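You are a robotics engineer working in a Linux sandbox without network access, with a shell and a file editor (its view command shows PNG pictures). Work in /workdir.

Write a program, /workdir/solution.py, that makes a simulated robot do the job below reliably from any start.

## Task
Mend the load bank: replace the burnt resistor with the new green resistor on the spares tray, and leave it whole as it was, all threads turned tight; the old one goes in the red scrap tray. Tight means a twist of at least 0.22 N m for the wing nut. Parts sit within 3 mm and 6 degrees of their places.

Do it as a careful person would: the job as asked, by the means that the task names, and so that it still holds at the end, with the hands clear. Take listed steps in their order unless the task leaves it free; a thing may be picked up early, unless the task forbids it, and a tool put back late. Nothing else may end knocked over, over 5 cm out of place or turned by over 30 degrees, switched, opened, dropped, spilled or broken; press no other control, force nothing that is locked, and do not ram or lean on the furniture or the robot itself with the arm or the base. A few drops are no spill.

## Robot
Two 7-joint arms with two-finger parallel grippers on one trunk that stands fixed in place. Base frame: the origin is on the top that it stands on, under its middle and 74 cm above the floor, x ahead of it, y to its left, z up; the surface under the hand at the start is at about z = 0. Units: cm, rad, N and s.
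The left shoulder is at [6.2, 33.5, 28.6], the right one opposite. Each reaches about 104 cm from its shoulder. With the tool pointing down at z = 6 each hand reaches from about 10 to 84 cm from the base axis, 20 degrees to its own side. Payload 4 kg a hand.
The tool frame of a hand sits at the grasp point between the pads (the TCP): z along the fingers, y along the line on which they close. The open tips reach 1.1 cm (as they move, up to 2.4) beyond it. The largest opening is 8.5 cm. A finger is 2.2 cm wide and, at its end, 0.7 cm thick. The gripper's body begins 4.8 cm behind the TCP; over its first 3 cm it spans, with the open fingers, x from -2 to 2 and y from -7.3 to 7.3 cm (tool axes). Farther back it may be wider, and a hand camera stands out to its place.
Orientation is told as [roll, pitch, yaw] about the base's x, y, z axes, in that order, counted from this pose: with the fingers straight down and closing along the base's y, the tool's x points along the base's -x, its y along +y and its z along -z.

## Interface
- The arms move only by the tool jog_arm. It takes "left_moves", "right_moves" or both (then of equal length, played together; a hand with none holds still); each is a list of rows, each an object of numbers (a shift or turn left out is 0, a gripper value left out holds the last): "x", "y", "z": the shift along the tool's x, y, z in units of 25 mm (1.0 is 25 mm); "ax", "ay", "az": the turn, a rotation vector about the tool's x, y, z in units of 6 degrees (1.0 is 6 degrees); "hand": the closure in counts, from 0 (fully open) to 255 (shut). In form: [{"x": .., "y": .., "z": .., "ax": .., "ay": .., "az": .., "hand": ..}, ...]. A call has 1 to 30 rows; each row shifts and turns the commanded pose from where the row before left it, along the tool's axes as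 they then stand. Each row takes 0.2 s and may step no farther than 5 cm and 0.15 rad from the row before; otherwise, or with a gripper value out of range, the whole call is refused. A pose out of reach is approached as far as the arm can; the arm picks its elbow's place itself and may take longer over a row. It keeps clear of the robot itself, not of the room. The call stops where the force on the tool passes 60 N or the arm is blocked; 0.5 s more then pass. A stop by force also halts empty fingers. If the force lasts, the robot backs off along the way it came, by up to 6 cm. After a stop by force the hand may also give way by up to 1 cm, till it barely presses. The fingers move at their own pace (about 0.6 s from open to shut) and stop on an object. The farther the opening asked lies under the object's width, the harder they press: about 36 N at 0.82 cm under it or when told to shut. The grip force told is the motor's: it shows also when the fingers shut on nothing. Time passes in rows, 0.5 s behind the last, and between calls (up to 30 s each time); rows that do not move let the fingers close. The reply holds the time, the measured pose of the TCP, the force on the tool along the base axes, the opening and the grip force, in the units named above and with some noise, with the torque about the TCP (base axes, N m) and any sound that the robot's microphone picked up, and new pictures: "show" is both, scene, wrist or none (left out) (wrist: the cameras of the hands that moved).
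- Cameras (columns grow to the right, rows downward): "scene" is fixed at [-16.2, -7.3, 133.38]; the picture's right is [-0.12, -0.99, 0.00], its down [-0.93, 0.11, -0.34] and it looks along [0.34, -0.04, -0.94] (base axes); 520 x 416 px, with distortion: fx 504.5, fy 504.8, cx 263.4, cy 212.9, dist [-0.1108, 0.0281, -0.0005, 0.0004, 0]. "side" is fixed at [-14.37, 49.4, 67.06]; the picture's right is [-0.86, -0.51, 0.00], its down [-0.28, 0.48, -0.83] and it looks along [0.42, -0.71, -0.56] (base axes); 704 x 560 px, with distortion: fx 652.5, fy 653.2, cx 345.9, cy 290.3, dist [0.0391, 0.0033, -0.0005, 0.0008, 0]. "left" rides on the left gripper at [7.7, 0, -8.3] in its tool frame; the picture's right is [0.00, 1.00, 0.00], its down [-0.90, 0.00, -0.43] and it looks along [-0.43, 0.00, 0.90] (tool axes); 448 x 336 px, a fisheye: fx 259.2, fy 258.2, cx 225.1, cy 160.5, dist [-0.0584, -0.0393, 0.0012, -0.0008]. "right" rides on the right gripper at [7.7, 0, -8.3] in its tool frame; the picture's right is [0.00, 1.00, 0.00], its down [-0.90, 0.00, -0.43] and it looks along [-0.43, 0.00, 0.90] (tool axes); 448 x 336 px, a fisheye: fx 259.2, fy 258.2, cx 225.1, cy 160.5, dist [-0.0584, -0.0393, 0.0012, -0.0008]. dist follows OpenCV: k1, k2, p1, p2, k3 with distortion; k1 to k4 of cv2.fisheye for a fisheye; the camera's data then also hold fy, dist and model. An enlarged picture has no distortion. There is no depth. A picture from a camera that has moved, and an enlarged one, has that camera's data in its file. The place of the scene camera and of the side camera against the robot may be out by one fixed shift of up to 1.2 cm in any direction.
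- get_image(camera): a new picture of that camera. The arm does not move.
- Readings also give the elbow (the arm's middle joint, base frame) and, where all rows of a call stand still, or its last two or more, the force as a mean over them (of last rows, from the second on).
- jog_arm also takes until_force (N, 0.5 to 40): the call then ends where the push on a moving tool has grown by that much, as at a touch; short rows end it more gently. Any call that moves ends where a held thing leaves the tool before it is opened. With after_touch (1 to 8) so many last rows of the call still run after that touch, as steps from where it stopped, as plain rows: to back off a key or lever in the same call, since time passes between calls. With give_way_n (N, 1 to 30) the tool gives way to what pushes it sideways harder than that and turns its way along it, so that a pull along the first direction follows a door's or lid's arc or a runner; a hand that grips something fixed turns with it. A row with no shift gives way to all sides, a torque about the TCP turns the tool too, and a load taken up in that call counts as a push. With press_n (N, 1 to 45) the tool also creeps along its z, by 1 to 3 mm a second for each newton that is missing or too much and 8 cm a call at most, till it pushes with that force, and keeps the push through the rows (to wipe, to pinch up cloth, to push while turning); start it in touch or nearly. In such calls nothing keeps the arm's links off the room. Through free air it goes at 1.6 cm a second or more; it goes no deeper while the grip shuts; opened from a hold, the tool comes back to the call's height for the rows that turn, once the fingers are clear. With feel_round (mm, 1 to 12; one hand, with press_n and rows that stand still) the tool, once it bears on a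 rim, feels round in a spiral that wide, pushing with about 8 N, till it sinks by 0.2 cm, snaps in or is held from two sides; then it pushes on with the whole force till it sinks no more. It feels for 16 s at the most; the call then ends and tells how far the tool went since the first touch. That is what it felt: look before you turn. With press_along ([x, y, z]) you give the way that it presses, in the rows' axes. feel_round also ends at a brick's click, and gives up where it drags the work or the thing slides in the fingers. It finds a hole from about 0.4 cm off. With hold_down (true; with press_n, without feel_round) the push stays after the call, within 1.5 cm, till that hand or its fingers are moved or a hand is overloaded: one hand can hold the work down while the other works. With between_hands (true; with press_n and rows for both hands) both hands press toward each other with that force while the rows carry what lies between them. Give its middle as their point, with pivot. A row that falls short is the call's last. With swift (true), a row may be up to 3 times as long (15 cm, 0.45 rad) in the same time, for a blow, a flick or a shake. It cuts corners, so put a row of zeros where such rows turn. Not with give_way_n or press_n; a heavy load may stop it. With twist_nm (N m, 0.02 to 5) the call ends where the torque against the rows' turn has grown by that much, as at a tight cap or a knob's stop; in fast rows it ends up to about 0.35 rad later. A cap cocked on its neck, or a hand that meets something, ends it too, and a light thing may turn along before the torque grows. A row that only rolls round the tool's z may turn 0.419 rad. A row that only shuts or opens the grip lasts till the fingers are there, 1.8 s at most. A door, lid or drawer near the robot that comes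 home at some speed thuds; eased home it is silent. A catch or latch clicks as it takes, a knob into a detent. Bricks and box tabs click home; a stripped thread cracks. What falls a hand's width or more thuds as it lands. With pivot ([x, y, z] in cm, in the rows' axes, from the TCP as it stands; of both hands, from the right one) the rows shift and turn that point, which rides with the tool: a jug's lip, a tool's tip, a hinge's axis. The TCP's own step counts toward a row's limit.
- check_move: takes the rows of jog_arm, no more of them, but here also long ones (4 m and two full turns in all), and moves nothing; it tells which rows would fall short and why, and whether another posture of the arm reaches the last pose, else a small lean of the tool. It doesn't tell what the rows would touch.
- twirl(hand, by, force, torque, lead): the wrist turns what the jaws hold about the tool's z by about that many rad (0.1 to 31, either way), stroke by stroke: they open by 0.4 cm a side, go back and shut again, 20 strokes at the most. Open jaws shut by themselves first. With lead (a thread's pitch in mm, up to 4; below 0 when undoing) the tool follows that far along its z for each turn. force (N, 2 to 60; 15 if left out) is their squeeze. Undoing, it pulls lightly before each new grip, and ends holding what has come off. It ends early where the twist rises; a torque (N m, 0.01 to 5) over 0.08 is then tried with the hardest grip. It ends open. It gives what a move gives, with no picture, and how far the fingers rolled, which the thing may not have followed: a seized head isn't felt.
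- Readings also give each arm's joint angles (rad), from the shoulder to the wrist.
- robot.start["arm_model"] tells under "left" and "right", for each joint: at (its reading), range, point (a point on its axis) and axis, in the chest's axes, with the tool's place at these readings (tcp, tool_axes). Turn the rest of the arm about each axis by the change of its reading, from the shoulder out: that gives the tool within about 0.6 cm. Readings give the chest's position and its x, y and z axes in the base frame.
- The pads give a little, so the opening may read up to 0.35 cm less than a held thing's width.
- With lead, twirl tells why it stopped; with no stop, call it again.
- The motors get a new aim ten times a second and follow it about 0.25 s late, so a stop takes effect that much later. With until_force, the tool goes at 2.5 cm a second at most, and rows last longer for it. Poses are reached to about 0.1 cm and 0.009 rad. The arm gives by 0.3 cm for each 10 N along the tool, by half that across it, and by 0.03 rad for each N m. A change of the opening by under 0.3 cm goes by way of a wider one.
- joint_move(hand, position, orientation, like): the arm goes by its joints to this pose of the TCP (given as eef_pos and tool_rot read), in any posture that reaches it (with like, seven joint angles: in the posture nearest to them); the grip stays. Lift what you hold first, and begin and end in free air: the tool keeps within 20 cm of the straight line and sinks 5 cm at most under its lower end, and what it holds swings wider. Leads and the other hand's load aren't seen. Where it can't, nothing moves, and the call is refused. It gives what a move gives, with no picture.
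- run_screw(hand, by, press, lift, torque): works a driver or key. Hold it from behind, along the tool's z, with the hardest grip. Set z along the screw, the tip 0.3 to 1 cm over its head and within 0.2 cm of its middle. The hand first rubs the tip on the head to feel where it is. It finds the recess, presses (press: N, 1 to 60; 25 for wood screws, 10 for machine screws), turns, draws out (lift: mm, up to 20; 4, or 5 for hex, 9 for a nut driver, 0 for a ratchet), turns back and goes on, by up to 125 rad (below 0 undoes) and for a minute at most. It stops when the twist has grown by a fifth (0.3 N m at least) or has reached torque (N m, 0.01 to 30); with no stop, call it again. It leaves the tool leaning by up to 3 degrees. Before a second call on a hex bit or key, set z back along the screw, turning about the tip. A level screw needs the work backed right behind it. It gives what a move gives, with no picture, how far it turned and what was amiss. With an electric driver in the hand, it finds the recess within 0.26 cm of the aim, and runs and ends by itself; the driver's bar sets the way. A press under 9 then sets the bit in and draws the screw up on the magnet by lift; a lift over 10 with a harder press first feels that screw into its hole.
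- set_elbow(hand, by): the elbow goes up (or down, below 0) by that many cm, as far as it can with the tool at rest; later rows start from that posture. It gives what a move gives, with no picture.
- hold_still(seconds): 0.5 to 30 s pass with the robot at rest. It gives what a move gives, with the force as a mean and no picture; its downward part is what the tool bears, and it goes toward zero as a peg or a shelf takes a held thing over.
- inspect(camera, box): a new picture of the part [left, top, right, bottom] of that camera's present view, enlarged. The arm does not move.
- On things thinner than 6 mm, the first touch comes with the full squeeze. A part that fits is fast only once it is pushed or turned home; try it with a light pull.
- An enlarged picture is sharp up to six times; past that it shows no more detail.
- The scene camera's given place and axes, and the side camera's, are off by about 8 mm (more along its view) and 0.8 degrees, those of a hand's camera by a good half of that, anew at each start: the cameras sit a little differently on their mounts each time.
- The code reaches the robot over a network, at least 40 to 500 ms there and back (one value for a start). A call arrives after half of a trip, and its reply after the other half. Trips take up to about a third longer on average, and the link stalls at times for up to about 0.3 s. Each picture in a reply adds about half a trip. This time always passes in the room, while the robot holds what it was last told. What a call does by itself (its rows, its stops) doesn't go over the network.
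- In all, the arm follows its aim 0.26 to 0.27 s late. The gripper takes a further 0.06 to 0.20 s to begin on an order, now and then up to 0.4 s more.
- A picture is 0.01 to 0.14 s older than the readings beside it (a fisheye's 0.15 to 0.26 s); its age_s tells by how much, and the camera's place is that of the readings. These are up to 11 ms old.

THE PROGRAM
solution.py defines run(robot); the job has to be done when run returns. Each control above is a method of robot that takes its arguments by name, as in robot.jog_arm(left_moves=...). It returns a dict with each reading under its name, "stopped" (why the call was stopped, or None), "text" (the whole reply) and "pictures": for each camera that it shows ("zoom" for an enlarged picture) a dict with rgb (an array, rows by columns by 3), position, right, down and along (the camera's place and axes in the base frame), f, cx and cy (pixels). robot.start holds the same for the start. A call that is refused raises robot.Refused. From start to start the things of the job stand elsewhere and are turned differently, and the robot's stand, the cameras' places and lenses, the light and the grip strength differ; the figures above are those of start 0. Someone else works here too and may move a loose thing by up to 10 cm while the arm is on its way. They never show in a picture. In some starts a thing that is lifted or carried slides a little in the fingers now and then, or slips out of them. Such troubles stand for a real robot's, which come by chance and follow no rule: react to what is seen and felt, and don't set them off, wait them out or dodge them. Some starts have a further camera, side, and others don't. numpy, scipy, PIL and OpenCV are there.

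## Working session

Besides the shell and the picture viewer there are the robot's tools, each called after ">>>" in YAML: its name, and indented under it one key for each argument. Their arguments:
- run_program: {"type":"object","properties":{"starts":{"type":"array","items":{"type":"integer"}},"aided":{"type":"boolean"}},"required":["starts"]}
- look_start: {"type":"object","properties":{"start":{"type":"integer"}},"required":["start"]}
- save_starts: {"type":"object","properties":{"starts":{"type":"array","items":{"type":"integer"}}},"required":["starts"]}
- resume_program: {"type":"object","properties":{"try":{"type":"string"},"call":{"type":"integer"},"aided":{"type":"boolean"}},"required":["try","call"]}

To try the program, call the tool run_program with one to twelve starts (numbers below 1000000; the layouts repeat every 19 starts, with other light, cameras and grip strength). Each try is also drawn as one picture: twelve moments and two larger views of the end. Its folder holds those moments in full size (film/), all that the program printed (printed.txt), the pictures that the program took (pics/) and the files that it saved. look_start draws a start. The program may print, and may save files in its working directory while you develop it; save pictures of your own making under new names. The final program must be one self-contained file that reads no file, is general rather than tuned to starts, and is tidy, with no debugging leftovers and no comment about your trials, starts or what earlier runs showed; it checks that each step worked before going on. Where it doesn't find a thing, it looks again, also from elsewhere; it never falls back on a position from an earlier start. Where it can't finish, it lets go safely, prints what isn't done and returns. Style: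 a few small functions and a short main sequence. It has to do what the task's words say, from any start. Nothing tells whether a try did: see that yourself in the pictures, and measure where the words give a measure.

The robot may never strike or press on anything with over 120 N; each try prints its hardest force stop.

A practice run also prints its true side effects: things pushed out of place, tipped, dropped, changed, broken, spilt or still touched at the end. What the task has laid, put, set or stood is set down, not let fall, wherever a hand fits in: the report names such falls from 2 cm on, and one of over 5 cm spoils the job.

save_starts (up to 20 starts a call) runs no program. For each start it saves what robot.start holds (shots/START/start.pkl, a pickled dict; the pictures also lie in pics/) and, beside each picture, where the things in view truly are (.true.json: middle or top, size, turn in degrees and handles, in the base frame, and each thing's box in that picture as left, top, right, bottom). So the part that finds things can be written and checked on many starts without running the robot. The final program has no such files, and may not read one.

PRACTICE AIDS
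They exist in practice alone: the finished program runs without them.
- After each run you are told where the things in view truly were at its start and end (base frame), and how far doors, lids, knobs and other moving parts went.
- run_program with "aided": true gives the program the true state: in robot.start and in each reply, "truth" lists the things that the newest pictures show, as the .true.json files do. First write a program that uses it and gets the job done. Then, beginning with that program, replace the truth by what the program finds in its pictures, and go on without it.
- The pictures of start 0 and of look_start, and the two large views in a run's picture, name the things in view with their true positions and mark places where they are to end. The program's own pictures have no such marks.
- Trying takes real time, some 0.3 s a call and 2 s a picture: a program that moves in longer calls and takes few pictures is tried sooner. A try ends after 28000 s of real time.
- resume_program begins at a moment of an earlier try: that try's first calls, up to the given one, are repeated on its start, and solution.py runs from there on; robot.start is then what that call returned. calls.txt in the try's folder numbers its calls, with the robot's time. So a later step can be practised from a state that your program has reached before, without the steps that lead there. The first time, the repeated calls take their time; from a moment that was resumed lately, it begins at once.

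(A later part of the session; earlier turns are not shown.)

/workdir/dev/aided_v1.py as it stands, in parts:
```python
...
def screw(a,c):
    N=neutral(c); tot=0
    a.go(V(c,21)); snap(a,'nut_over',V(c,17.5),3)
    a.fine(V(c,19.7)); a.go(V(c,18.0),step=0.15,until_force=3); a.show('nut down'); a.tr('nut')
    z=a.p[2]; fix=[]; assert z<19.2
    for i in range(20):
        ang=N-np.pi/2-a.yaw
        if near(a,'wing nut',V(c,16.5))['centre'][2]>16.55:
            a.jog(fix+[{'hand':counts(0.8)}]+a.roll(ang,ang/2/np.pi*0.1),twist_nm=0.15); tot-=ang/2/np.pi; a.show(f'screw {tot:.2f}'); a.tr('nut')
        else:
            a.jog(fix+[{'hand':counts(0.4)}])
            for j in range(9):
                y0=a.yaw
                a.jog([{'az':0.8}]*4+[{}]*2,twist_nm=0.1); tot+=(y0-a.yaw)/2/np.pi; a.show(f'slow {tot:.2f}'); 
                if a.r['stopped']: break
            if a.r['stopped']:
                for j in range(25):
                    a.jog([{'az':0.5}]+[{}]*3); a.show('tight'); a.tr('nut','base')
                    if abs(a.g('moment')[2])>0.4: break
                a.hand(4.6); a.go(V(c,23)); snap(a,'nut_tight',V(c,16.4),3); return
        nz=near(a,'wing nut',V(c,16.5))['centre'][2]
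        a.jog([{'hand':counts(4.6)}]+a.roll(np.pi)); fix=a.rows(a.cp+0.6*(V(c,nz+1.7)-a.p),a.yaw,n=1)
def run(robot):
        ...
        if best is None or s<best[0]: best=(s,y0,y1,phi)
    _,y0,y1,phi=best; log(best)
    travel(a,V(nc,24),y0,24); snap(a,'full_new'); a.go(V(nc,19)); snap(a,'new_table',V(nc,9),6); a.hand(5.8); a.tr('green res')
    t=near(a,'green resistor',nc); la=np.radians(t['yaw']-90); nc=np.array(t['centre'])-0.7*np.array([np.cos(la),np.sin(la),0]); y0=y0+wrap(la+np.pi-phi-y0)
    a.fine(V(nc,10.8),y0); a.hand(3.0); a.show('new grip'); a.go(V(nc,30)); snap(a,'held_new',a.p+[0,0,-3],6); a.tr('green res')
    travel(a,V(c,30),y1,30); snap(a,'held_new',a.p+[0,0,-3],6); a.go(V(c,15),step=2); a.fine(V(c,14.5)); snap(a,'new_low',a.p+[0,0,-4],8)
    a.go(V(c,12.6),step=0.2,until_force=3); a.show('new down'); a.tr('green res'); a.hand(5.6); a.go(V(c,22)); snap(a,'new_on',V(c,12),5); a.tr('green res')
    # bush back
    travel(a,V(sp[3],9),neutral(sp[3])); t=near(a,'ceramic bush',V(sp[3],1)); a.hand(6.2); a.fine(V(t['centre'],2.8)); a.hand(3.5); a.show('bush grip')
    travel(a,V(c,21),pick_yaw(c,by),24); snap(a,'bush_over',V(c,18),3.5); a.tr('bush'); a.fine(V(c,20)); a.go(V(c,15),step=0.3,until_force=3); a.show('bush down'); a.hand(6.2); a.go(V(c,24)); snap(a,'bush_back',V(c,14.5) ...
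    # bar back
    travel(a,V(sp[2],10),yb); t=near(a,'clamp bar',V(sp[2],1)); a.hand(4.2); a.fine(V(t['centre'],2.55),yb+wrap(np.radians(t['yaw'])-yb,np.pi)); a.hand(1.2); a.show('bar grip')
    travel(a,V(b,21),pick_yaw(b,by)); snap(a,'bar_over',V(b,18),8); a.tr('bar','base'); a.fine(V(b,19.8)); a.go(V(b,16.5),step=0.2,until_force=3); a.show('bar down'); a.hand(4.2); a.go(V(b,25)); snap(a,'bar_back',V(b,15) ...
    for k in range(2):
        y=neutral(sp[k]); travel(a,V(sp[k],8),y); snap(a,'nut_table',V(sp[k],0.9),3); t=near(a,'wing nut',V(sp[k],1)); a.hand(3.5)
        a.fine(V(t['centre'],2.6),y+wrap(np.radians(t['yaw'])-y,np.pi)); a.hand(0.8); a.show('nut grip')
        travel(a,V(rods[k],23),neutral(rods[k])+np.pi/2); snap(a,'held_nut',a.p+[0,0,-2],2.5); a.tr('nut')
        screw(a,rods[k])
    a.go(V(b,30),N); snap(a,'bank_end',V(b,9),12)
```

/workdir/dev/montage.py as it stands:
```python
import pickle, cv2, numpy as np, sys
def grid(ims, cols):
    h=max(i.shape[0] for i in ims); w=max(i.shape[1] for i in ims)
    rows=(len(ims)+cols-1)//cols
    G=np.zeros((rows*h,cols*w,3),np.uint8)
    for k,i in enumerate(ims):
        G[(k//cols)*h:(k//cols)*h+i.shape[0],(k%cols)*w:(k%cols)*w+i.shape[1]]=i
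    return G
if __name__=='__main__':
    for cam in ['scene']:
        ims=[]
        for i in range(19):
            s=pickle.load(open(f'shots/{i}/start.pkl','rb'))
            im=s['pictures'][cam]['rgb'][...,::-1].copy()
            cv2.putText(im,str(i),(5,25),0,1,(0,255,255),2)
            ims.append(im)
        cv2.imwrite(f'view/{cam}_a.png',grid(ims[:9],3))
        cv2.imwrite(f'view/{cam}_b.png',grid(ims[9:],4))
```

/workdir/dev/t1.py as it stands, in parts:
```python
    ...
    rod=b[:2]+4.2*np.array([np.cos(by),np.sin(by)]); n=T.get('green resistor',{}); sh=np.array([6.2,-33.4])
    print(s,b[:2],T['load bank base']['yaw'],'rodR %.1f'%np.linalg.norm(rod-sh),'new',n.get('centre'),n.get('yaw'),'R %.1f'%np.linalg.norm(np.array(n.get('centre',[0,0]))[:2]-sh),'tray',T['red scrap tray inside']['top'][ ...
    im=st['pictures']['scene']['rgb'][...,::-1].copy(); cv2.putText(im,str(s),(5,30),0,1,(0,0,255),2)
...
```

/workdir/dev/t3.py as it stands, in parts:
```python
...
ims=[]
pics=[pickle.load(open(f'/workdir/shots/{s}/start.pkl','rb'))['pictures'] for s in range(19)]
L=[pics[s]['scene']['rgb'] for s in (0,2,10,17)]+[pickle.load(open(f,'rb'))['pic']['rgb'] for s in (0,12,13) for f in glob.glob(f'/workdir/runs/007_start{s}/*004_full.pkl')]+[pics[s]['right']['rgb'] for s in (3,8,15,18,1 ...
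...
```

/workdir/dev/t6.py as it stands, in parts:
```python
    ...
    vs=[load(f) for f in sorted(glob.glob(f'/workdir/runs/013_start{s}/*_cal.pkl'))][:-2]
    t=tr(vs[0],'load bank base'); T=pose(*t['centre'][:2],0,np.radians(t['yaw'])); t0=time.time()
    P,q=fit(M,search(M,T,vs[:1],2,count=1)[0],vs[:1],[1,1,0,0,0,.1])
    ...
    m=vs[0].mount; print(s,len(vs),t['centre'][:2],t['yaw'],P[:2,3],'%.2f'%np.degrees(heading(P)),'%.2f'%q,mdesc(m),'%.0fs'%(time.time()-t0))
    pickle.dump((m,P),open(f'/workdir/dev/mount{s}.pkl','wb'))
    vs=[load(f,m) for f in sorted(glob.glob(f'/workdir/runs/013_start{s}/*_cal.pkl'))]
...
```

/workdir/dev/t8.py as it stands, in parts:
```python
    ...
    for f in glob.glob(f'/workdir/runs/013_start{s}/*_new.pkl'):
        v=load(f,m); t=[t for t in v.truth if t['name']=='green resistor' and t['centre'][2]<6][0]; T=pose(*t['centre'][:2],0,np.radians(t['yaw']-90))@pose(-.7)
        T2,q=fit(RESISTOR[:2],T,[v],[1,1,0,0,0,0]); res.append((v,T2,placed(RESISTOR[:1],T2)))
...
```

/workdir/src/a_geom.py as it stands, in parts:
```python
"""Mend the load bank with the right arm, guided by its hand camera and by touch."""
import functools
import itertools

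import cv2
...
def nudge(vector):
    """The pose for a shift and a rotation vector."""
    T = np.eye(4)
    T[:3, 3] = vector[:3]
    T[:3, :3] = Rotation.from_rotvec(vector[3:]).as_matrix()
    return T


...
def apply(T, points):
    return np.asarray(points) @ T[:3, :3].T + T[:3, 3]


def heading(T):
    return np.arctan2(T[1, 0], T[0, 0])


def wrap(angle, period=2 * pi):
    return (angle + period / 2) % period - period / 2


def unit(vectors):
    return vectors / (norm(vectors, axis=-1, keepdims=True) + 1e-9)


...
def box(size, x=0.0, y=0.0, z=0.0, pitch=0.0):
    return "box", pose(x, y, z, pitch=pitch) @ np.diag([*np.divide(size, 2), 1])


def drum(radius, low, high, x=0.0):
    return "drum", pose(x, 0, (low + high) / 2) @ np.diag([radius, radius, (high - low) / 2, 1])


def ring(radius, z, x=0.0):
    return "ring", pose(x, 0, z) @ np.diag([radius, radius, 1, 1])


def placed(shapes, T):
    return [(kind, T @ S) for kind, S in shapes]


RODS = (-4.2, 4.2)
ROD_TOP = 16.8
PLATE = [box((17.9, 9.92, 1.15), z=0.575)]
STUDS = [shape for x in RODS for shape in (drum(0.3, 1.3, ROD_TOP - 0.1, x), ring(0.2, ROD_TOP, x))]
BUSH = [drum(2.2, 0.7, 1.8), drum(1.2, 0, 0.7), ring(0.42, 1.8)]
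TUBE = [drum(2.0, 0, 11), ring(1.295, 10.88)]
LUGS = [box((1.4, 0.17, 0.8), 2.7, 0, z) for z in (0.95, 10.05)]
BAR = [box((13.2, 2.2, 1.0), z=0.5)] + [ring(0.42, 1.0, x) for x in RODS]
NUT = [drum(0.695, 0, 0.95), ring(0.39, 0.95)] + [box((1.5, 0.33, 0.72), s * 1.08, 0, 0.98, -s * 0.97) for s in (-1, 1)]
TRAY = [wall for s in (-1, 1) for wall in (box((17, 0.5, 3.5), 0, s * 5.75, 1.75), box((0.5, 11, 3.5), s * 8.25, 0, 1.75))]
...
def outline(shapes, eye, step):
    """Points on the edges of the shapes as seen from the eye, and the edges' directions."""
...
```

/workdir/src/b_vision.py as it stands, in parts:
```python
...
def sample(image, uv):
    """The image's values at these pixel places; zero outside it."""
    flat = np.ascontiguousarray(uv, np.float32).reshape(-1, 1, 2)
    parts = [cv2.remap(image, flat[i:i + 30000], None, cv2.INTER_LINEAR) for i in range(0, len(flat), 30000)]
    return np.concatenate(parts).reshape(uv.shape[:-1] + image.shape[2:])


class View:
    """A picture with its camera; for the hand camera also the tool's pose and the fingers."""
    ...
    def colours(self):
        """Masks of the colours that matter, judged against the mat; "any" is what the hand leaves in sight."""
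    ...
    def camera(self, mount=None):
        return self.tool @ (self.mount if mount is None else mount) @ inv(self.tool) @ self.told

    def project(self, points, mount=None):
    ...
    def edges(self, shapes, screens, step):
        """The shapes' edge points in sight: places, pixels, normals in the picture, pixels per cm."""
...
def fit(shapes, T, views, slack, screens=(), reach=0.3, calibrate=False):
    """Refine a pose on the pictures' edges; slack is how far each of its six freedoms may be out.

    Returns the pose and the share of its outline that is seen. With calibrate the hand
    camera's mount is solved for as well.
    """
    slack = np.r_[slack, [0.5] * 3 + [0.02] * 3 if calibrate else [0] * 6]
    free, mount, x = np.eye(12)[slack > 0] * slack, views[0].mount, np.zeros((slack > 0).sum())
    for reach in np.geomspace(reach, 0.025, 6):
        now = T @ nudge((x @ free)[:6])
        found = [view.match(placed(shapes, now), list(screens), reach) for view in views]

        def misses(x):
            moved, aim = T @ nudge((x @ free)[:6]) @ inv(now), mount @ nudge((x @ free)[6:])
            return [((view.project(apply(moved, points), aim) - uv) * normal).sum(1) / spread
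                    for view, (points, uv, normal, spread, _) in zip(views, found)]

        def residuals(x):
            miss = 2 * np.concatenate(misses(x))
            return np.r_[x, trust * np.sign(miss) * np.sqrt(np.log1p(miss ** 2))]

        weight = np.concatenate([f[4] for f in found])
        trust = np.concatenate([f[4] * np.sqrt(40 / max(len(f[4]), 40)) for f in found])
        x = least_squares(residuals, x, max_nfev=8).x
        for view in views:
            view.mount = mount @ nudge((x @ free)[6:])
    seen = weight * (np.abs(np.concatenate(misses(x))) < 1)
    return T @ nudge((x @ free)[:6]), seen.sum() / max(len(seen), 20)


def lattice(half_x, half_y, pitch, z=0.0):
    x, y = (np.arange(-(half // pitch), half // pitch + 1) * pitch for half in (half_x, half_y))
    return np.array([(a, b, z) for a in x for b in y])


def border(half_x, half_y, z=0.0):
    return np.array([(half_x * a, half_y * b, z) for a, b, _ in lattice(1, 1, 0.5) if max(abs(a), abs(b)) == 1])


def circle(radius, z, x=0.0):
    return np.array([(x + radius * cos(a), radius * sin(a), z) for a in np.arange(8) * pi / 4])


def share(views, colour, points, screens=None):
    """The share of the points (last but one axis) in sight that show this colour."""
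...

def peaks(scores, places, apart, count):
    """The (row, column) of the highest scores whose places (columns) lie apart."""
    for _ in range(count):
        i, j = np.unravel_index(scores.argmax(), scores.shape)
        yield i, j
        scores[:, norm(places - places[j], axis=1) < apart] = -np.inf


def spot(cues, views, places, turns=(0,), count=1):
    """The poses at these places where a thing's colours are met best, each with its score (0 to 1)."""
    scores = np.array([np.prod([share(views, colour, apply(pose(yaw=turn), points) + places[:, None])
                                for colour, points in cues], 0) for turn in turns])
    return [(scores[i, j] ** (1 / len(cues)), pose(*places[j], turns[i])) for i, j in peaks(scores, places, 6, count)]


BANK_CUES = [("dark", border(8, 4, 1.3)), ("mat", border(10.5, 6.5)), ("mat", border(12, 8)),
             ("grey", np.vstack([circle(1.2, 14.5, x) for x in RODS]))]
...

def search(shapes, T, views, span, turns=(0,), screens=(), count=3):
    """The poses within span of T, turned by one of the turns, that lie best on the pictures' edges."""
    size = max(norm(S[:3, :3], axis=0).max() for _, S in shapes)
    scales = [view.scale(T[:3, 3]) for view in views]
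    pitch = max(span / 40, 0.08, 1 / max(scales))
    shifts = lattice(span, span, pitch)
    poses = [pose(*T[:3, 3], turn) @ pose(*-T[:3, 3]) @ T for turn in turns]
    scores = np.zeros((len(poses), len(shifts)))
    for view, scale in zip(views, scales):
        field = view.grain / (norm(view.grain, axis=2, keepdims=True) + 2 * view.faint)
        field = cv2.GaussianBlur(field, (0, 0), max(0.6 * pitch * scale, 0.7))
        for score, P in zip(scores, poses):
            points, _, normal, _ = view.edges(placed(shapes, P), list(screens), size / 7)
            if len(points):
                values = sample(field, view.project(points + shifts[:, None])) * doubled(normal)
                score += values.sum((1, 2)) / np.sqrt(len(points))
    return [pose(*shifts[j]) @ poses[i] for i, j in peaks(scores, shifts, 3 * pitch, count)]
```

View /workdir/view/a.png

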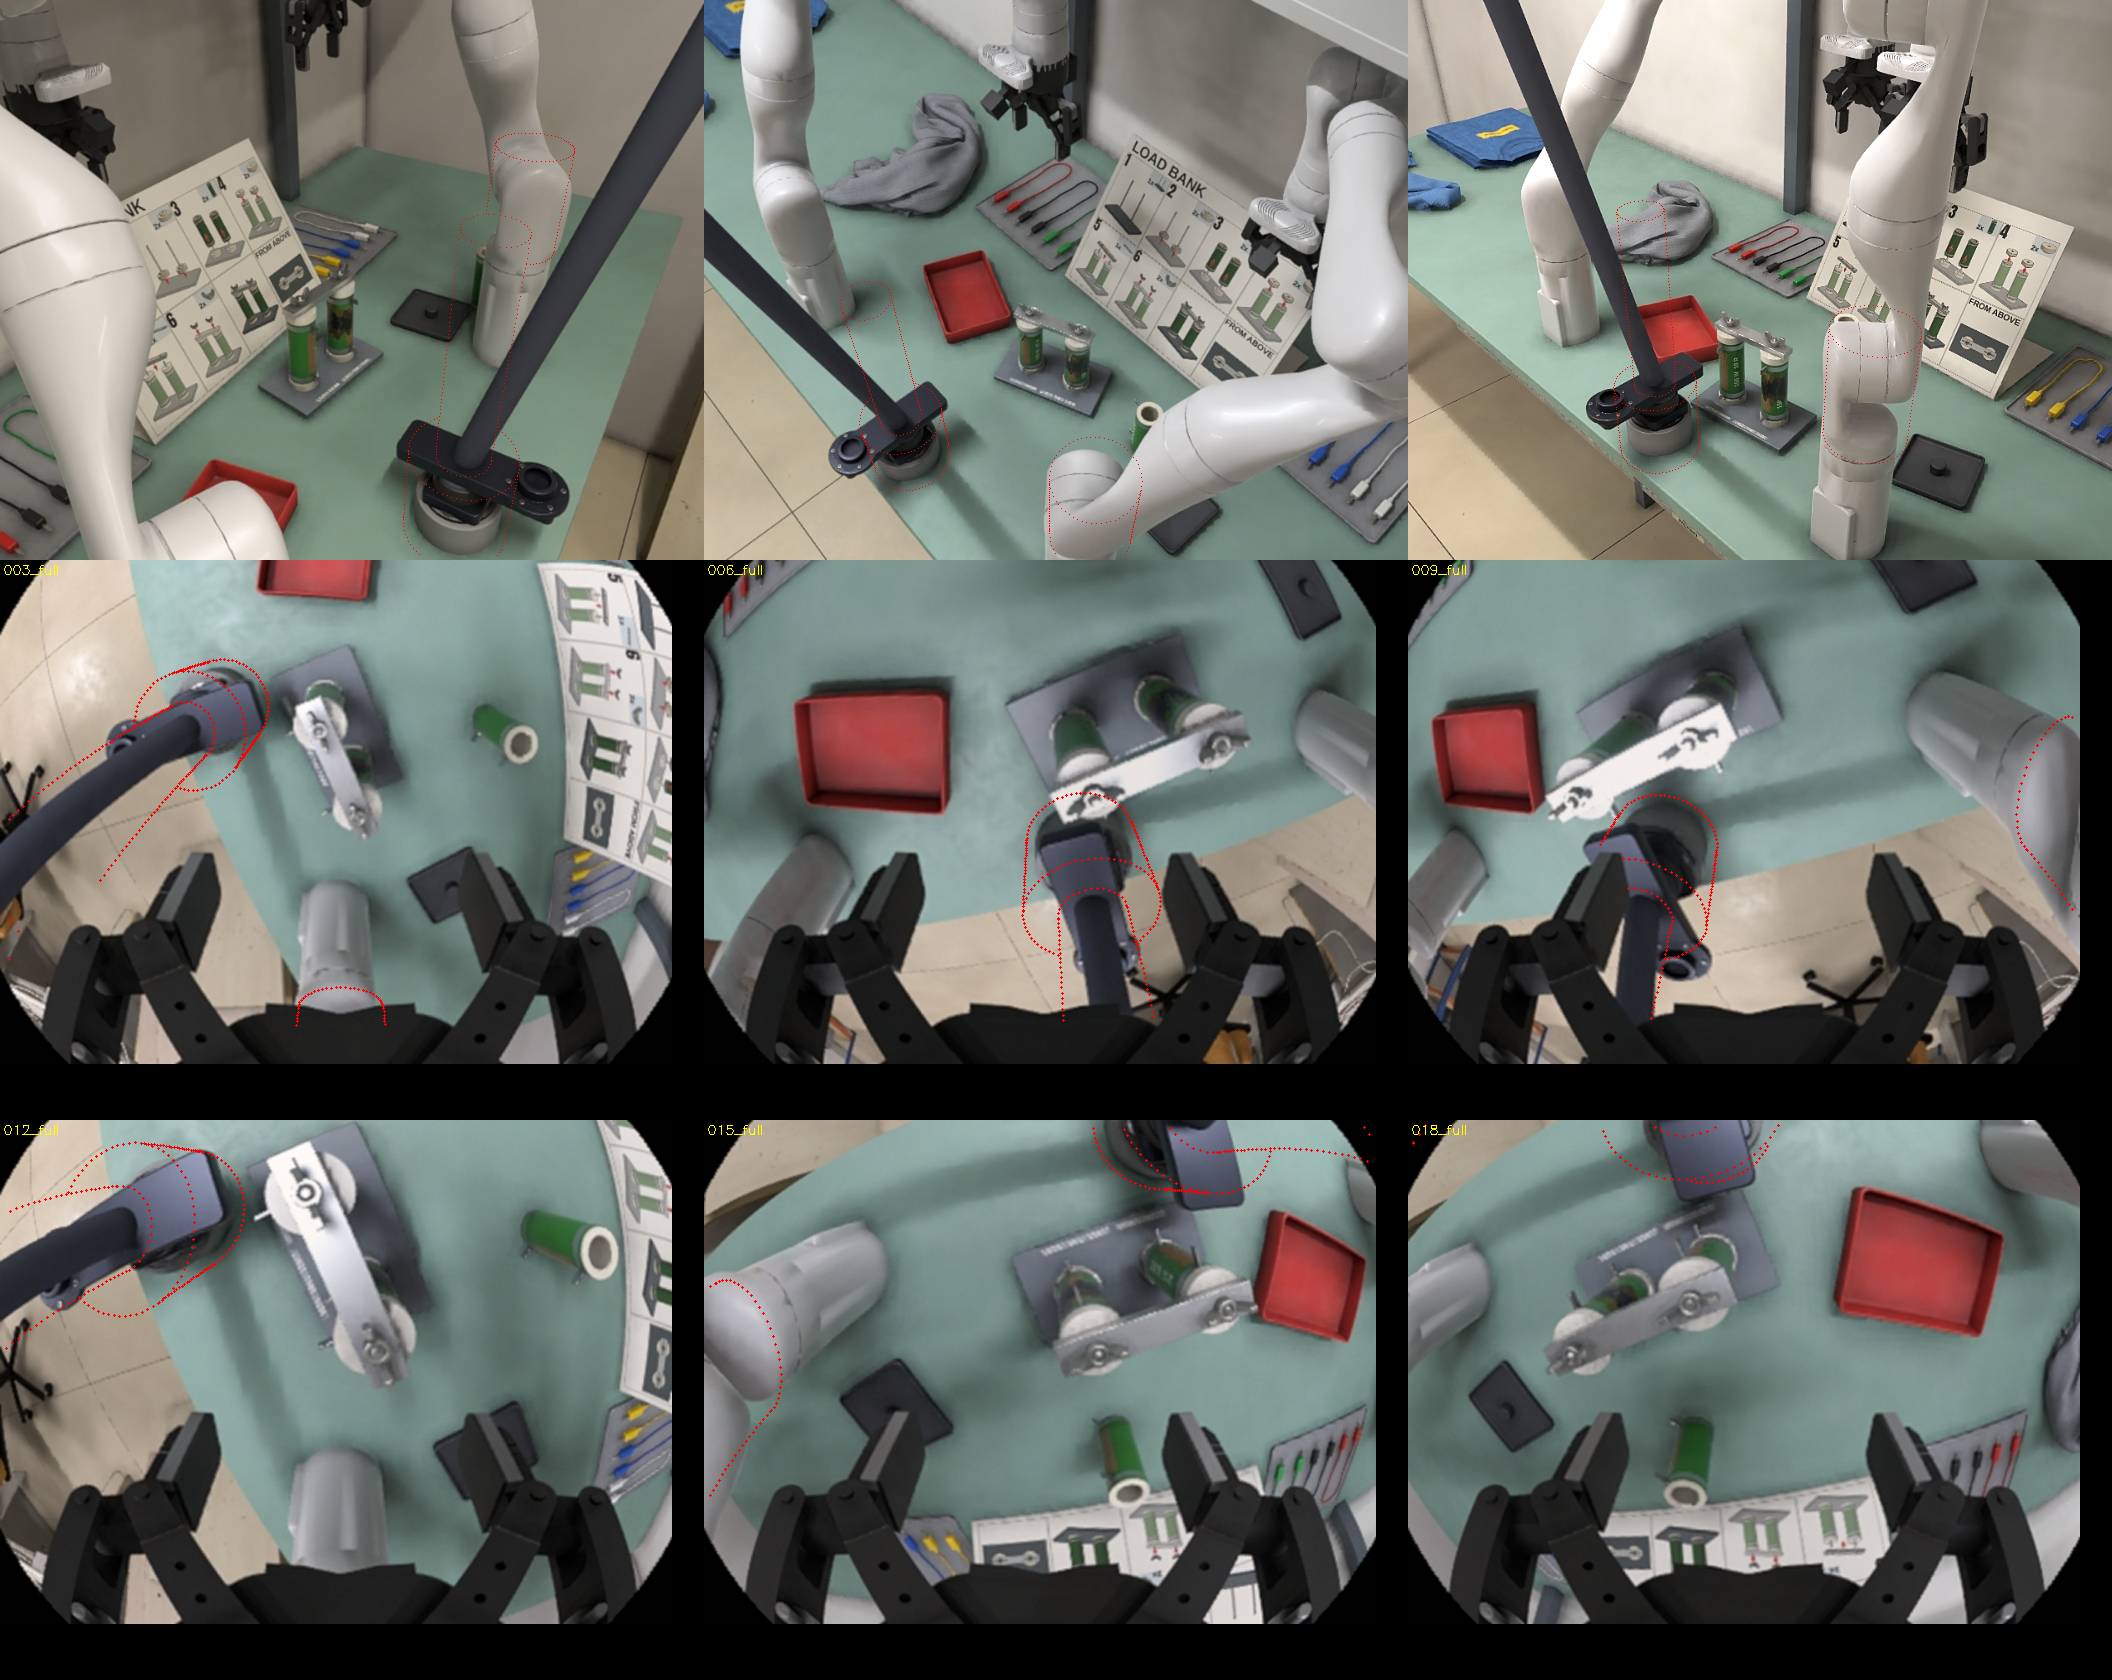

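```bash
cd /workdir && python3 - <<'E'
import re
a=open('src/a_geom.py').read()
a=a.replace('''import functools
import itertools
''','''import dataclasses
import functools
import itertools
''')
a=a.replace('''def heading(T):''','''def raised(T, height):
    """The pose moved straight up or down to this height."""
    return pose(z=height - T[2, 3]) @ T


def heading(T):''')
a=a.replace('''def unit(vectors):''','''def apart(A, B):
    return norm(A[:2, 3] - B[:2, 3])


def unit(vectors):''')
a=a.replace('''ROD_TOP = 16.8
PLATE = [box((17.9, 9.92, 1.15), z=0.575)]
STUDS = [shape for x in RODS for shape in (drum(0.3, 1.3, ROD_TOP - 0.1, x), ring(0.2, ROD_TOP, x))]
BUSH = [drum(2.2, 0.7, 1.8), drum(1.2, 0, 0.7), ring(0.42, 1.8)]
''','''ROD_TOP, THREAD_START, BAR_TOP, LEAD = 16.8, 16.1, 15.5, 0.1
BUSH = [drum(2.2, 0.7, 1.8), drum(1.2, 0, 0.7), ring(0.42, 1.8)]
STUD = [drum(0.3, 1.3, ROD_TOP - 0.1), ring(0.2, ROD_TOP)] + placed(BUSH, pose(z=3.1, pitch=pi))
BASE = [box((17.9, 9.92, 1.15), z=0.575)] + [shape for x in RODS for shape in placed(STUD, pose(x))]
''')
a+='''

def gaps(points, shapes):
    """Each point's distance from the room that the shapes sweep as they come down along their z."""
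    out = np.full(len(points), np.inf)
    for _, S in shapes:
        p = apply(inv(S), points)
        beyond = np.maximum(np.c_[np.abs(p[:, :2]), -p[:, 2]] - 1, 0)
        out = np.minimum(out, norm(beyond * norm(S[:3, :3], axis=0), axis=1))
    return out
'''
open('src/a_geom.py','w').write(a)
b=open('src/b_vision.py').read()
b=b.replace('def peaks(scores, places, apart, count):','def peaks(scores, places, spacing, count):').replace('axis=1) < apart]','axis=1) < spacing]')
i=b.index('BANK_CUES = '); j=b.index('def search(')
b=b[:i]+b[j:]
open('src/b_vision.py','w').write(b)
E
cat > src/c_arm.py <<'E'


# ---------------------------------------------------------------- the arm

class Stuck(Exception):
    """A step did not work."""


class Arm:
    """One arm. Its poses are those of the TCP with z up the hand and x toward the hand camera."""

    def __init__(self, robot, side):
        self.robot, self.side, self.reply = robot, side, robot.start
        self.lens, self.mount = robot.start["pictures"][side], np.eye(4)
        joints = robot.start["arm_model"][side]["point"]
        self.shoulder = np.add(robot.start["chest position"], [*joints[0][:2], joints[1][2]])
        self.camera = inv(self.pose) @ View(self.lens).told

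    def read(self, name):
        return np.array(self.reply[f"{self.side}_{name}"])

    @property
    def pose(self):
        turn = Rotation.from_euler("xyz", self.read("tool_rot")).as_rotvec()
        return nudge([*self.read("eef_pos"), *turn]) @ pose(yaw=pi)

    def bearing(self, T):
        """The heading at which the wrist is in the middle of its range: camera away from the shoulder."""
        x, y, _ = T[:3, 3] - self.shoulder
        return np.arctan2(y, x)

    def wound(self, T):
        """How far the wrist is turned from the middle of its range at this pose."""
        return wrap(heading(T) - self.bearing(T))

    def jog(self, rows, **options):
        """Play rows; returns why they were stopped, if they were."""
        for i in range(0, len(rows), 30):
            self.reply = self.robot.jog_arm(**{f"{self.side}_moves": rows[i:i + 30]}, **options)
            if self.reply["stopped"]:
                break
        if "left the tool" in (self.reply["stopped"] or ""):
            raise Stuck("the part slipped out of the fingers")
        return self.reply["stopped"]

    def rows(self, goal, step=4.0):
        """Rows along the straight line to a pose; the wrist turns the way it has room for."""
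        start, wrist = self.pose, self.read("joint angles")[6]
        turn = self.wound(goal) - wrist - wrap(self.wound(start) - wrist) + wrap(self.bearing(goal) - self.bearing(start))
        leans = [Rotation.from_matrix((pose(yaw=-heading(T)) @ T)[:3, :3]).as_rotvec() for T in (start, goal)]
        shift, lean = goal[:3, 3] - start[:3, 3], leans[1] - leans[0]
        count = int(max(norm(shift) / step, (abs(turn) + norm(lean)) / 0.14)) + 1
        path = [pose(*start[:3, 3] + s * shift, heading(start) + s * turn) @ nudge([0, 0, 0, *leans[0] + s * lean])
                for s in np.linspace(0, 1, count + 1)]
        return [row(inv(a) @ b) for a, b in zip(path, path[1:])]

    def go(self, goal):
        stopped = self.jog(self.rows(goal) + [{}])
        if stopped or norm(self.pose[:3, 3] - goal[:3, 3]) > 2:
            raise Stuck(f"the arm did not get to {goal[:3, 3].round()}: {stopped or 'out of reach'}")

    def travel(self, goal):
        """Rise to the goal's height and cross over to it, well clear of the shoulder."""
        if self.pose[2, 3] < goal[2, 3] - 1:
            self.go(raised(self.pose, goal[2, 3]))
        swing = wrap(self.bearing(goal) - self.bearing(self.pose))
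        if abs(swing) > 1:
            via = pose(yaw=swing / 2) @ self.pose
            via[:2, 3] = apply(pose(*self.shoulder, self.bearing(goal) - swing / 2), [30, 0, 0])[:2]
            self.go(via)
        self.go(goal)

    def feel(self, goal, step=0.5, force=4.0):
        """Move gently to a pose unless something is met on the way; tells whether it was."""
        return bool(self.jog(self.rows(goal, step), until_force=force))

    def settle(self, goal, point=(0, 0, 0), within=0.04):
        """Work off the last of the miss at a pose, judged sideways at a point that rides with the hand."""
        for _ in range(8):
            miss = inv(self.pose) @ goal
            if norm((apply(goal, point) - apply(self.pose, point))[:2]) < within and abs(miss[2, 3]) < 0.15:
                break
            self.jog([row(miss, 0.7), {}])

    def open(self, width):
        self.jog([{"hand": float(np.clip(255 * (1 - width / 8.5), 0, 255))}])

    def twist(self):
        """The torque on the hand about the upright, as the mean of a few readings."""
        moments = [self.robot.hold_still(seconds=0.5)[f"{self.side}_moment"] for _ in range(4)]
        return np.mean(moments, 0)[2]

    def view(self, picture):
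        return View(picture, self.pose, placed(gripper(self.read("grip_width")), self.pose), self.mount)

    def glance(self):
        """The hand camera's whole picture."""
        return self.view(self.robot.get_image(camera=self.side)["pictures"][self.side])

    def look(self, points):
        """An enlarged picture of these points."""
        told = self.pose @ self.camera
        lens = dict(self.lens, **dict(zip(("right", "down", "along", "position"), told[:3].T)))
        uv, size = self.view(lens).project(points), np.array(lens["rgb"].shape[1::-1])
        half = np.clip(np.ptp(uv, axis=0).max() / 2 + 8, 38, 150)
        middle = np.clip((uv.min(0) + uv.max(0)) / 2, half, size - half)
        frame = [int(edge) for edge in (*middle - half, *middle + half)]
        return self.view(self.robot.inspect(camera=self.side, box=frame)["pictures"]["zoom"])


def row(move, part=1.0):
    """A jog row for a move given in the hand's frame, or for a part of it."""
    turn = Rotation.from_matrix(move[:3, :3]).as_rotvec(degrees=True)
    values = part * np.r_[move[:3, 3] / 2.5, turn / 6] * [1, -1, -1, 1, -1, -1]
    return dict(zip(("x", "y", "z", "ax", "ay", "az"), values.tolist()))


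def gripper(width):
    """The shapes of the fingers and the body at this opening, in the hand's frame."""
    tip, half = 2.3 - 1.3 * (width / 8.5) ** 2.5, width / 2
    shapes = [box((7.5, 7.5, 6), z=10)]
    for side in (-1, 1):
        shapes += [box((2.4, 0.75, 3.8), 0, side * (half + 0.375), 1.9 - tip),
                   box((2.0, 1.0, 3.6), 0, side * (half + 1.0), 2.2 - tip),
                   box((3.6, 4.4, 6.0), 0, side * (half + 2.2), 6.3 - tip)]
    return shapes


PALM_AND_CAMERA = [box((4, 8, 2), z=5.8), box((7, 8, 2), 7, 0, 6.5)]
E
cat > src/d_bench.py <<'E'


# ---------------------------------------------------------------- the parts and the bench

@dataclasses.dataclass(eq=False)
class Part:
    """A thing of the job: how it looks, how it is gripped, and where it is."""
    name: str
    shapes: list
    cues: list                  # colours, and the points of the part that show them
    period: float               # the turn after which its body looks the same; 0 if it is round
    grip: float = 0.0           # the TCP's height above its foot
    width: float = 0.0          # between the pads
    opening: float = 0.0
    angles: tuple = (0.0,)      # the hand's headings on it, each also half a turn on
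    lugs: tuple = ()
    seat: np.ndarray = None     # its pose in the whole bank
    holder: object = None       # the bank or the arm, if it rides with one
    local: np.ndarray = None    # its pose on the holder; None until it is found

    @property
    def pose(self):
        return self.holder.pose @ self.local if self.holder else self.local

    def put(self, T, holder=None):
        self.holder, self.local = holder, inv(holder.pose) @ T if holder else T

    @property
    def body(self):
        return self.shapes + list(self.lugs)

    @property
    def size(self):
        """Half its length, half its width, and its height."""
        return np.abs(outline(self.body, [0, 0, 100], 0.5)[0]).max(0)


def new_nut():
    cues = [("grey", lattice(1, 0, 0.5, 1)), ("mat", circle(2.8, 0))]
    return Part("wing nut", NUT, cues, pi, grip=2.6, width=1.35, opening=4.6)


def new_bush():
    cues = [("pale", circle(1.6, 1.8)), ("mat", circle(4.2, 0))]
    return Part("ceramic bush", BUSH, cues, 0, grip=2.8, width=4.4, opening=6.2, angles=np.arange(8) * pi / 8)


def new_resistor(name):
    cues = [("pale", circle(1.7, 11)), ("green", np.outer((2, 3.5, 5, 6.5), (0, 0, 1))), ("mat", circle(8.5, 0))]
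    return Part(name, TUBE, cues, 0, grip=10.8, width=3.95, opening=5.8, angles=np.linspace(-0.8, 0.8, 7), lugs=LUGS)


BANK_CUES = [("dark", border(8, 4, 1.3)), ("mat", border(10.5, 6.5)), ("mat", border(12, 8)),
             ("grey", np.vstack([circle(1.2, 14.5, x) for x in RODS]))]
TRAY_CUES = [("red", border(7.3, 4.8, 3.5)), ("not_red", border(10.5, 8, 3.5))]
BAR_CUES = [("grey", lattice(6, 0, 1, 1)), ("mat", border(8.5, 3))]
ABOVE_BANK = ROD_TOP + 2.5


class Bench:
    """The robot and all that is known of the things before it."""

    def __init__(self, robot):
        self.robot, self.arm = robot, Arm(robot, "right")
        self.bank, self.tray = Part("load bank", BASE, BANK_CUES, pi), Part("scrap tray", TRAY, TRAY_CUES, pi)
        self.bar = Part("clamp bar", BAR, BAR_CUES, pi, grip=2.55, width=2.2, opening=4.2)
        self.nuts, self.bush, self.other_bush = [new_nut(), new_nut()], new_bush(), new_bush()
        self.burnt, self.sound, self.spare = (new_resistor(f"{kind} resistor") for kind in ("burnt", "sound", "new"))
        self.parts = [self.bank, self.tray, self.bar, *self.nuts, self.bush, self.other_bush,
                      self.burnt, self.sound, self.spare]
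        self.views, self.clutter = [], np.zeros((0, 3))
        x, y, _ = self.arm.shoulder
        self.trunk = [drum(7.3, 0, 14), drum(2.5, 14, 24, -1)]
        self.trunk += placed([drum(5.5, 0, 35)], pose(x, y)) + placed([drum(5.5, 0, 35)], pose(x, -y))
        self.assemble(RODS[0])

    def assemble(self, rod):
        """Note the bank as whole, with the burnt resistor on this rod."""
        seats = {self.nuts[0]: pose(rod, 0, BAR_TOP), self.nuts[1]: pose(-rod, 0, BAR_TOP), self.bar: pose(z=14.5),
                 self.bush: pose(rod, 0, 12.7), self.other_bush: pose(-rod, 0, 12.7),
                 self.burnt: pose(rod, 0, 2.4, -pi / 2), self.sound: pose(-rod, 0, 2.4, -pi / 2)}
        for part, seat in seats.items():
            part.holder, part.local, part.seat = self.bank, seat, seat
        self.spare.seat = self.burnt.seat

    def whole(self, part):
        """A part's shapes with those of the parts on it, in its own frame."""
        return part.shapes + [s for other in self.parts if other.holder is part for s in placed(other.body, other.local)]

    def around(self, *parts):
        """The shapes of all things that have been found, but for these parts and what they hold."""
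        others = [p for p in self.parts if p not in parts and p.holder not in parts and p.local is not None]
        return [shape for other in others if other.holder is not self.bank or self.bank.local is not None
                for shape in placed(other.body, other.pose)]

    def held(self):
        return next((part for part in self.parts if part.holder is self.arm), None)

    def chart(self):
        """Note how high unknown things may stand: all is taken as filled that was never seen against the mat."""
        cells, levels = lattice(50, 90, 1.5) + [40, 0, 0], np.array([0, 3, 6, 10, 15, 22, 27])
        points = cells[:, None] + np.outer(levels, (0, 0, 1))
        free = sum(sample(view.colours["mat"], view.project(points)) > 0.9 for view in self.views) > 0
        cells[:, 2] = np.where(free.any(1), levels[free.argmax(1)], 36)
        known = gaps(raised_points(cells), self.around()) < 2.5
        self.clutter = cells[(cells[:, 2] > 0) & ~known]

    def rating(self, part=None, load=()):
        """A function that tells how ill a hand's pose suits the arm and its surroundings; inf if it cannot be."""
        arm, opening = self.arm, part.opening if part else 8.5
        solid = outline(self.around(part, arm) + self.trunk, [0, 0, 1000], 1.0)[0]
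        if self.burnt.holder is self.bank and self.tray.local is not None:
            solid = np.vstack([solid, apply(self.tray.pose, circle(3.5, 12))])
        hand = gripper(opening) + PALM_AND_CAMERA + list(load)

        def rate(G):
            low, high = (norm(apply(T, [0, 0, 31]) - arm.shoulder) for T in (G, raised(G, max(G[2, 3], carry_height(part)))))
            if abs(arm.wound(G)) > 2.2 or low < 25.3 or high > 71:
                return np.inf
            near = [gaps(p[norm(p[:, :2] - G[:2, 3], axis=1) < 25], placed(hand, G)) for p in (solid, self.clutter)]
            if (near[0] < 0.3).any():
                return np.inf
            crowding = sum((np.maximum(3 - gap, 0) ** 2).sum() for gap in near)
            return 0.03 * crowding + 0.3 * arm.wound(G) ** 2 + 6 * norm(G[:2, 2]) + 0.5 * max(27 - low, high - 69, 0)

        return rate


def raised_points(points):
    return points + [0, 0, 50]


def carry_height(part):
    """The TCP's height at which the fingers and this part pass over the bank."""
    return ABOVE_BANK + max(part.grip if part else 0, 2.7)


def headings(arm, places):
    """Upright poses at these places, at several headings within the wrist's range."""
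    return [pose(*place, arm.bearing(pose(*place)) + turn) for place in places for turn in np.linspace(-1.6, 1.6, 5)]


def cheapest(options, cost):
    """The option that costs least, or None if none can be."""
    costs = [cost(option) for option in options]
    return options[np.argmin(costs)] if costs and min(costs) < np.inf else None
E
cat > src/e_find.py <<'E'


# ---------------------------------------------------------------- finding the parts

SEEN = 0.45     # the share of its outline by which a part counts as seen


def turns_within(part, span):
    """The turns to try for a part whose rim may be out by span."""
    step = 0.4 / part.size[0]
    count = int(min(span / 0.4, part.period / 2 / step))
    return np.arange(-count, count + 1) * step


def recognise(bench, part, T, view, span):
    """The pose near T at which the part best fits the picture, and the share of it that is seen there."""
    shapes, screens = bench.whole(part), bench.around(part)
    slack = [1, 1, 0, 0, 0, 0.2 * bool(part.period)]
    guesses = search(shapes, T, [view], span, turns_within(part, span), screens, count=2)
    T, seen = max((fit(shapes, guess, [view], slack, screens) for guess in guesses), key=lambda found: found[1])
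    if part.lugs:
        screens = screens + placed(shapes, T)
        guesses = search(part.lugs, T, [view], 0, np.arange(0, 2 * pi, 0.06), screens, count=1)
        T = fit(part.lugs, guesses[0], [view], [0, 0, 0, 0, 0, 0.2], screens, reach=0.15)[0]
    return T, seen


def examine(bench, part, span=1.0, focus=None):
    """Look closely at a part where it should be, and correct its pose; tells whether it is there."""
    x, y, z = part.size + [span, span, 0]
    points = apply(part.pose, np.vstack([border(x, y), border(x, y, z)]) if focus is None else focus)
    T, seen = recognise(bench, part, part.pose, bench.arm.look(points), span)
    if seen > SEEN:
        part.put(T, part.holder)
    return seen > SEEN


def overlook(bench, place):
    """Bring the hand camera high over a place, or as near to it as is safe."""
    rate = bench.rating()
    options = headings(bench.arm, lattice(24, 24, 6, 33) + [*place[:2], 0])
    goal = cheapest(options, lambda G: rate(G) + 0.2 * norm(G[:2, 3] - place[:2]))
    if goal is not None:
        bench.arm.travel(goal)
    return goal is not None


def candidates(bench, part, views, middle):
    """The poses round about the middle at which the pictures show the part's colours, likeliest first."""
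    places = lattice(42, 42, min(part.size[1] / 2.5, 1.5) + 0.3) + [*middle[:2], 0]
    places = places[gaps(raised_points(places), bench.around(part, bench.arm)) > 0]
    found = spot(part.cues, views, places, turns_within(part, 99)[::3], count=3)
    return [T for score, T in found if score > 0.45]


def seek(bench, part, middle, views=()):
    """Find a part anew: in the pictures at hand, else from over the middle, else from further round about."""
    for place in [None] * bool(views) + [middle, *circle(20, 0) + middle]:
        if place is not None:
            if not overlook(bench, place):
                continue
            views = [bench.arm.glance()]
        for T in candidates(bench, part, views, middle):
            part.put(T)
            if overlook(bench, T[:3, 3]) and examine(bench, part, span=3):
                return
    raise Stuck(f"the {part.name} cannot be found")


def locate(bench, part, focus=None):
    """Make sure of a part's place; tells whether it was still about where it had been."""
    before = part.pose
    if part.holder is bench.bank:
        stayed = locate(bench, bench.bank, about(part.local))
        return stayed and (part not in bench.nuts or sight_nut(bench, part))
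    if examine(bench, part, 1.5, focus):
        return apart(before, part.pose) < 1.5 and abs(wrap(heading(part.pose) - heading(before))) < 0.3
    seek(bench, part, before[:3, 3])
    return False


def about(seat):
    """The points to look at, in the bank's frame, for work at a seat."""
    x, _, z = seat[:3, 3]
    return np.vstack([circle(4, z, x), circle(4, ROD_TOP, x)] if x else [border(8, 3, ROD_TOP)])


def sight_nut(bench, nut):
    """Correct how the wings of a nut on its rod point; tells whether the nut is there."""
    view, screens = bench.arm.look(apply(nut.pose, circle(2.5, 1))), bench.around(nut)
    guess = search(NUT, nut.pose, [view], 0.16, turns_within(nut, 99), screens, count=1)[0]
    T, seen = fit(NUT, guess, [view], [0.1, 0.1, 0.1, 0, 0, 0.2], screens, reach=0.15)
    nut.local = nut.local @ pose(yaw=heading(inv(nut.pose) @ T))
    if seen < SEEN:
        raise Stuck("the wing nut is not seen on its rod")
    return True


def sight_held(bench, part):
    """Correct how a part sits in the fingers."""
    arm, (x, y, z) = bench.arm, part.size
    view = arm.look(apply(part.pose, np.vstack([border(x, y), border(x, y, z)])))
    shapes = placed(part.body, part.local)
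    T, seen = fit(shapes, arm.pose, [view], [0.2, 0.2, 0.05, 0.01, 0.02, 0.05])
    if seen < SEEN or abs(arm.read("grip_width") - part.width) > 0.4:
        raise Stuck(f"the {part.name} is not properly in the fingers")
    part.put(T @ part.local, arm)


def fixed_views(robot):
    cameras = [name for name in ("scene", "side") if name in robot.start["pictures"]]
    return [View(robot.get_image(camera=name)["pictures"][name]) for name in cameras]


def guess_bank(bench, view):
    """Where a fixed camera's picture shows the bank best, and the share of it that is seen there."""
    shapes = [shape for shape in bench.whole(bench.bank) if norm(shape[1][:3, 0]) > 1.5]
    found = []
    for _, T in spot(BANK_CUES, [view], lattice(45, 80, 1.5) + [45, 0, 0], np.arange(12) * pi / 12, count=3):
        T = search(shapes, T, [view], 3, np.arange(-3, 4) * 0.07, count=1)[0]
        found.append(fit(shapes, T, [view], [1, 1, 0, 0, 0, 0.1]))
    return max(found, key=lambda found: found[1])


def find_bank(bench):
    """Find the bank roughly, take the idle arm out of the way, and bring the hand camera over the bank."""
    idle, bank = Arm(bench.robot, "left"), bench.bank
    bench.views = fixed_views(bench.robot)
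    bench.chart()
    for view in bench.views:
        T, seen = guess_bank(bench, view)
        if seen > 0.48:
            bank.put(T)
            break
    if apart(idle.pose, T) < 45:
        idle.go(pose(30, 50, 35, idle.bearing(pose(30, 50))))
    if bank.local is None or not overlook(bench, T[:3, 3]) or not examine(bench, bank, span=4):
        seek(bench, bank, bench.arm.pose[:3, 3])


def walk_round(bench):
    """Enlarged pictures of the bank from several sides; the whole pictures are kept for the chart."""
    arm, rate, close = bench.arm, bench.rating(), []
    for turn, x, y, z in ((0, 4, 0, 36), (-1.6, 0, 7, 27), (-1.6, 0, -7, 27), (0, -4, 0, 24), (1.6, 0, 7, 27), (1.6, 0, -7, 27)):
        goal = pose(*bench.bank.pose[:2, 3], z, arm.bearing(bench.bank.pose) + turn) @ pose(x, y)
        if rate(goal) < np.inf:
            arm.jog(arm.rows(goal) + [{}] * 2)
            close.append(arm.look(apply(bench.bank.pose, np.vstack([border(9, 5), border(7, 2, 17)]))))
            bench.views.append(arm.glance())
    return close


def survey(bench):
    """Learn the hand camera's mount from the bank, tell the resistors apart, and find the tray and the spare."""
    find_bank(bench)
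    arm, bank, bench.views = bench.arm, bench.bank, []
    views, shapes, T = walk_round(bench), bench.whole(bank), bank.pose
    for reach in (1.0, 0.2):
        T, seen = fit(shapes, T, views, [1, 1, 0, 0, 0, 0.1], reach=reach, calibrate=True)
    if seen < SEEN or len(views) < 3:
        raise Stuck("the load bank is not seen well enough")
    arm.mount = views[0].mount
    for view in bench.views:
        view.mount = arm.mount
    lugs = placed(LUGS, bench.burnt.seat) + placed(LUGS, bench.sound.seat)
    bodies = [shape for shape in placed(shapes, T) if norm(shape[1][:3, 1]) > 0.1]
    bank.put(max((T, T @ pose(yaw=pi)), key=lambda T: fit(lugs, T, views, [0.05, 0.05, 0, 0, 0, 0], bodies, 0.05)[1]))
    coats = {x: apply(bank.pose, np.vstack([circle(2.05, z, x) for z in np.arange(4.5, 11.6, 0.5)])) for x in RODS}
    bench.assemble(min(RODS, key=lambda x: share(views, "green", coats[x], bodies)))
    glances = bench.views[:]
    for view in fixed_views(bench.robot):
        seen_at, seen = guess_bank(bench, view)
        if seen > 0.48 and apart(seen_at, bank.pose) < 5:
            view.mount = pose(*(bank.pose - seen_at)[:3, 3])
            bench.views.append(view)
    bench.chart()
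    for part in (bench.tray, bench.spare):
        seek(bench, part, bank.pose[:3, 3], bench.views)
        bench.views.append(arm.glance())
    bench.chart()
E
cat > src/f_work.py <<'E'


# ---------------------------------------------------------------- handling the parts

def hover(G, height):
    """The pose back along the hand at this height."""
    return G @ pose(z=max(height - G[2, 3], 0) / G[2, 2])


def choose_grip(bench, part, goal=None):
    """The hand's best pose on a part, in the part's frame, that also serves at the goal; None if there is none."""
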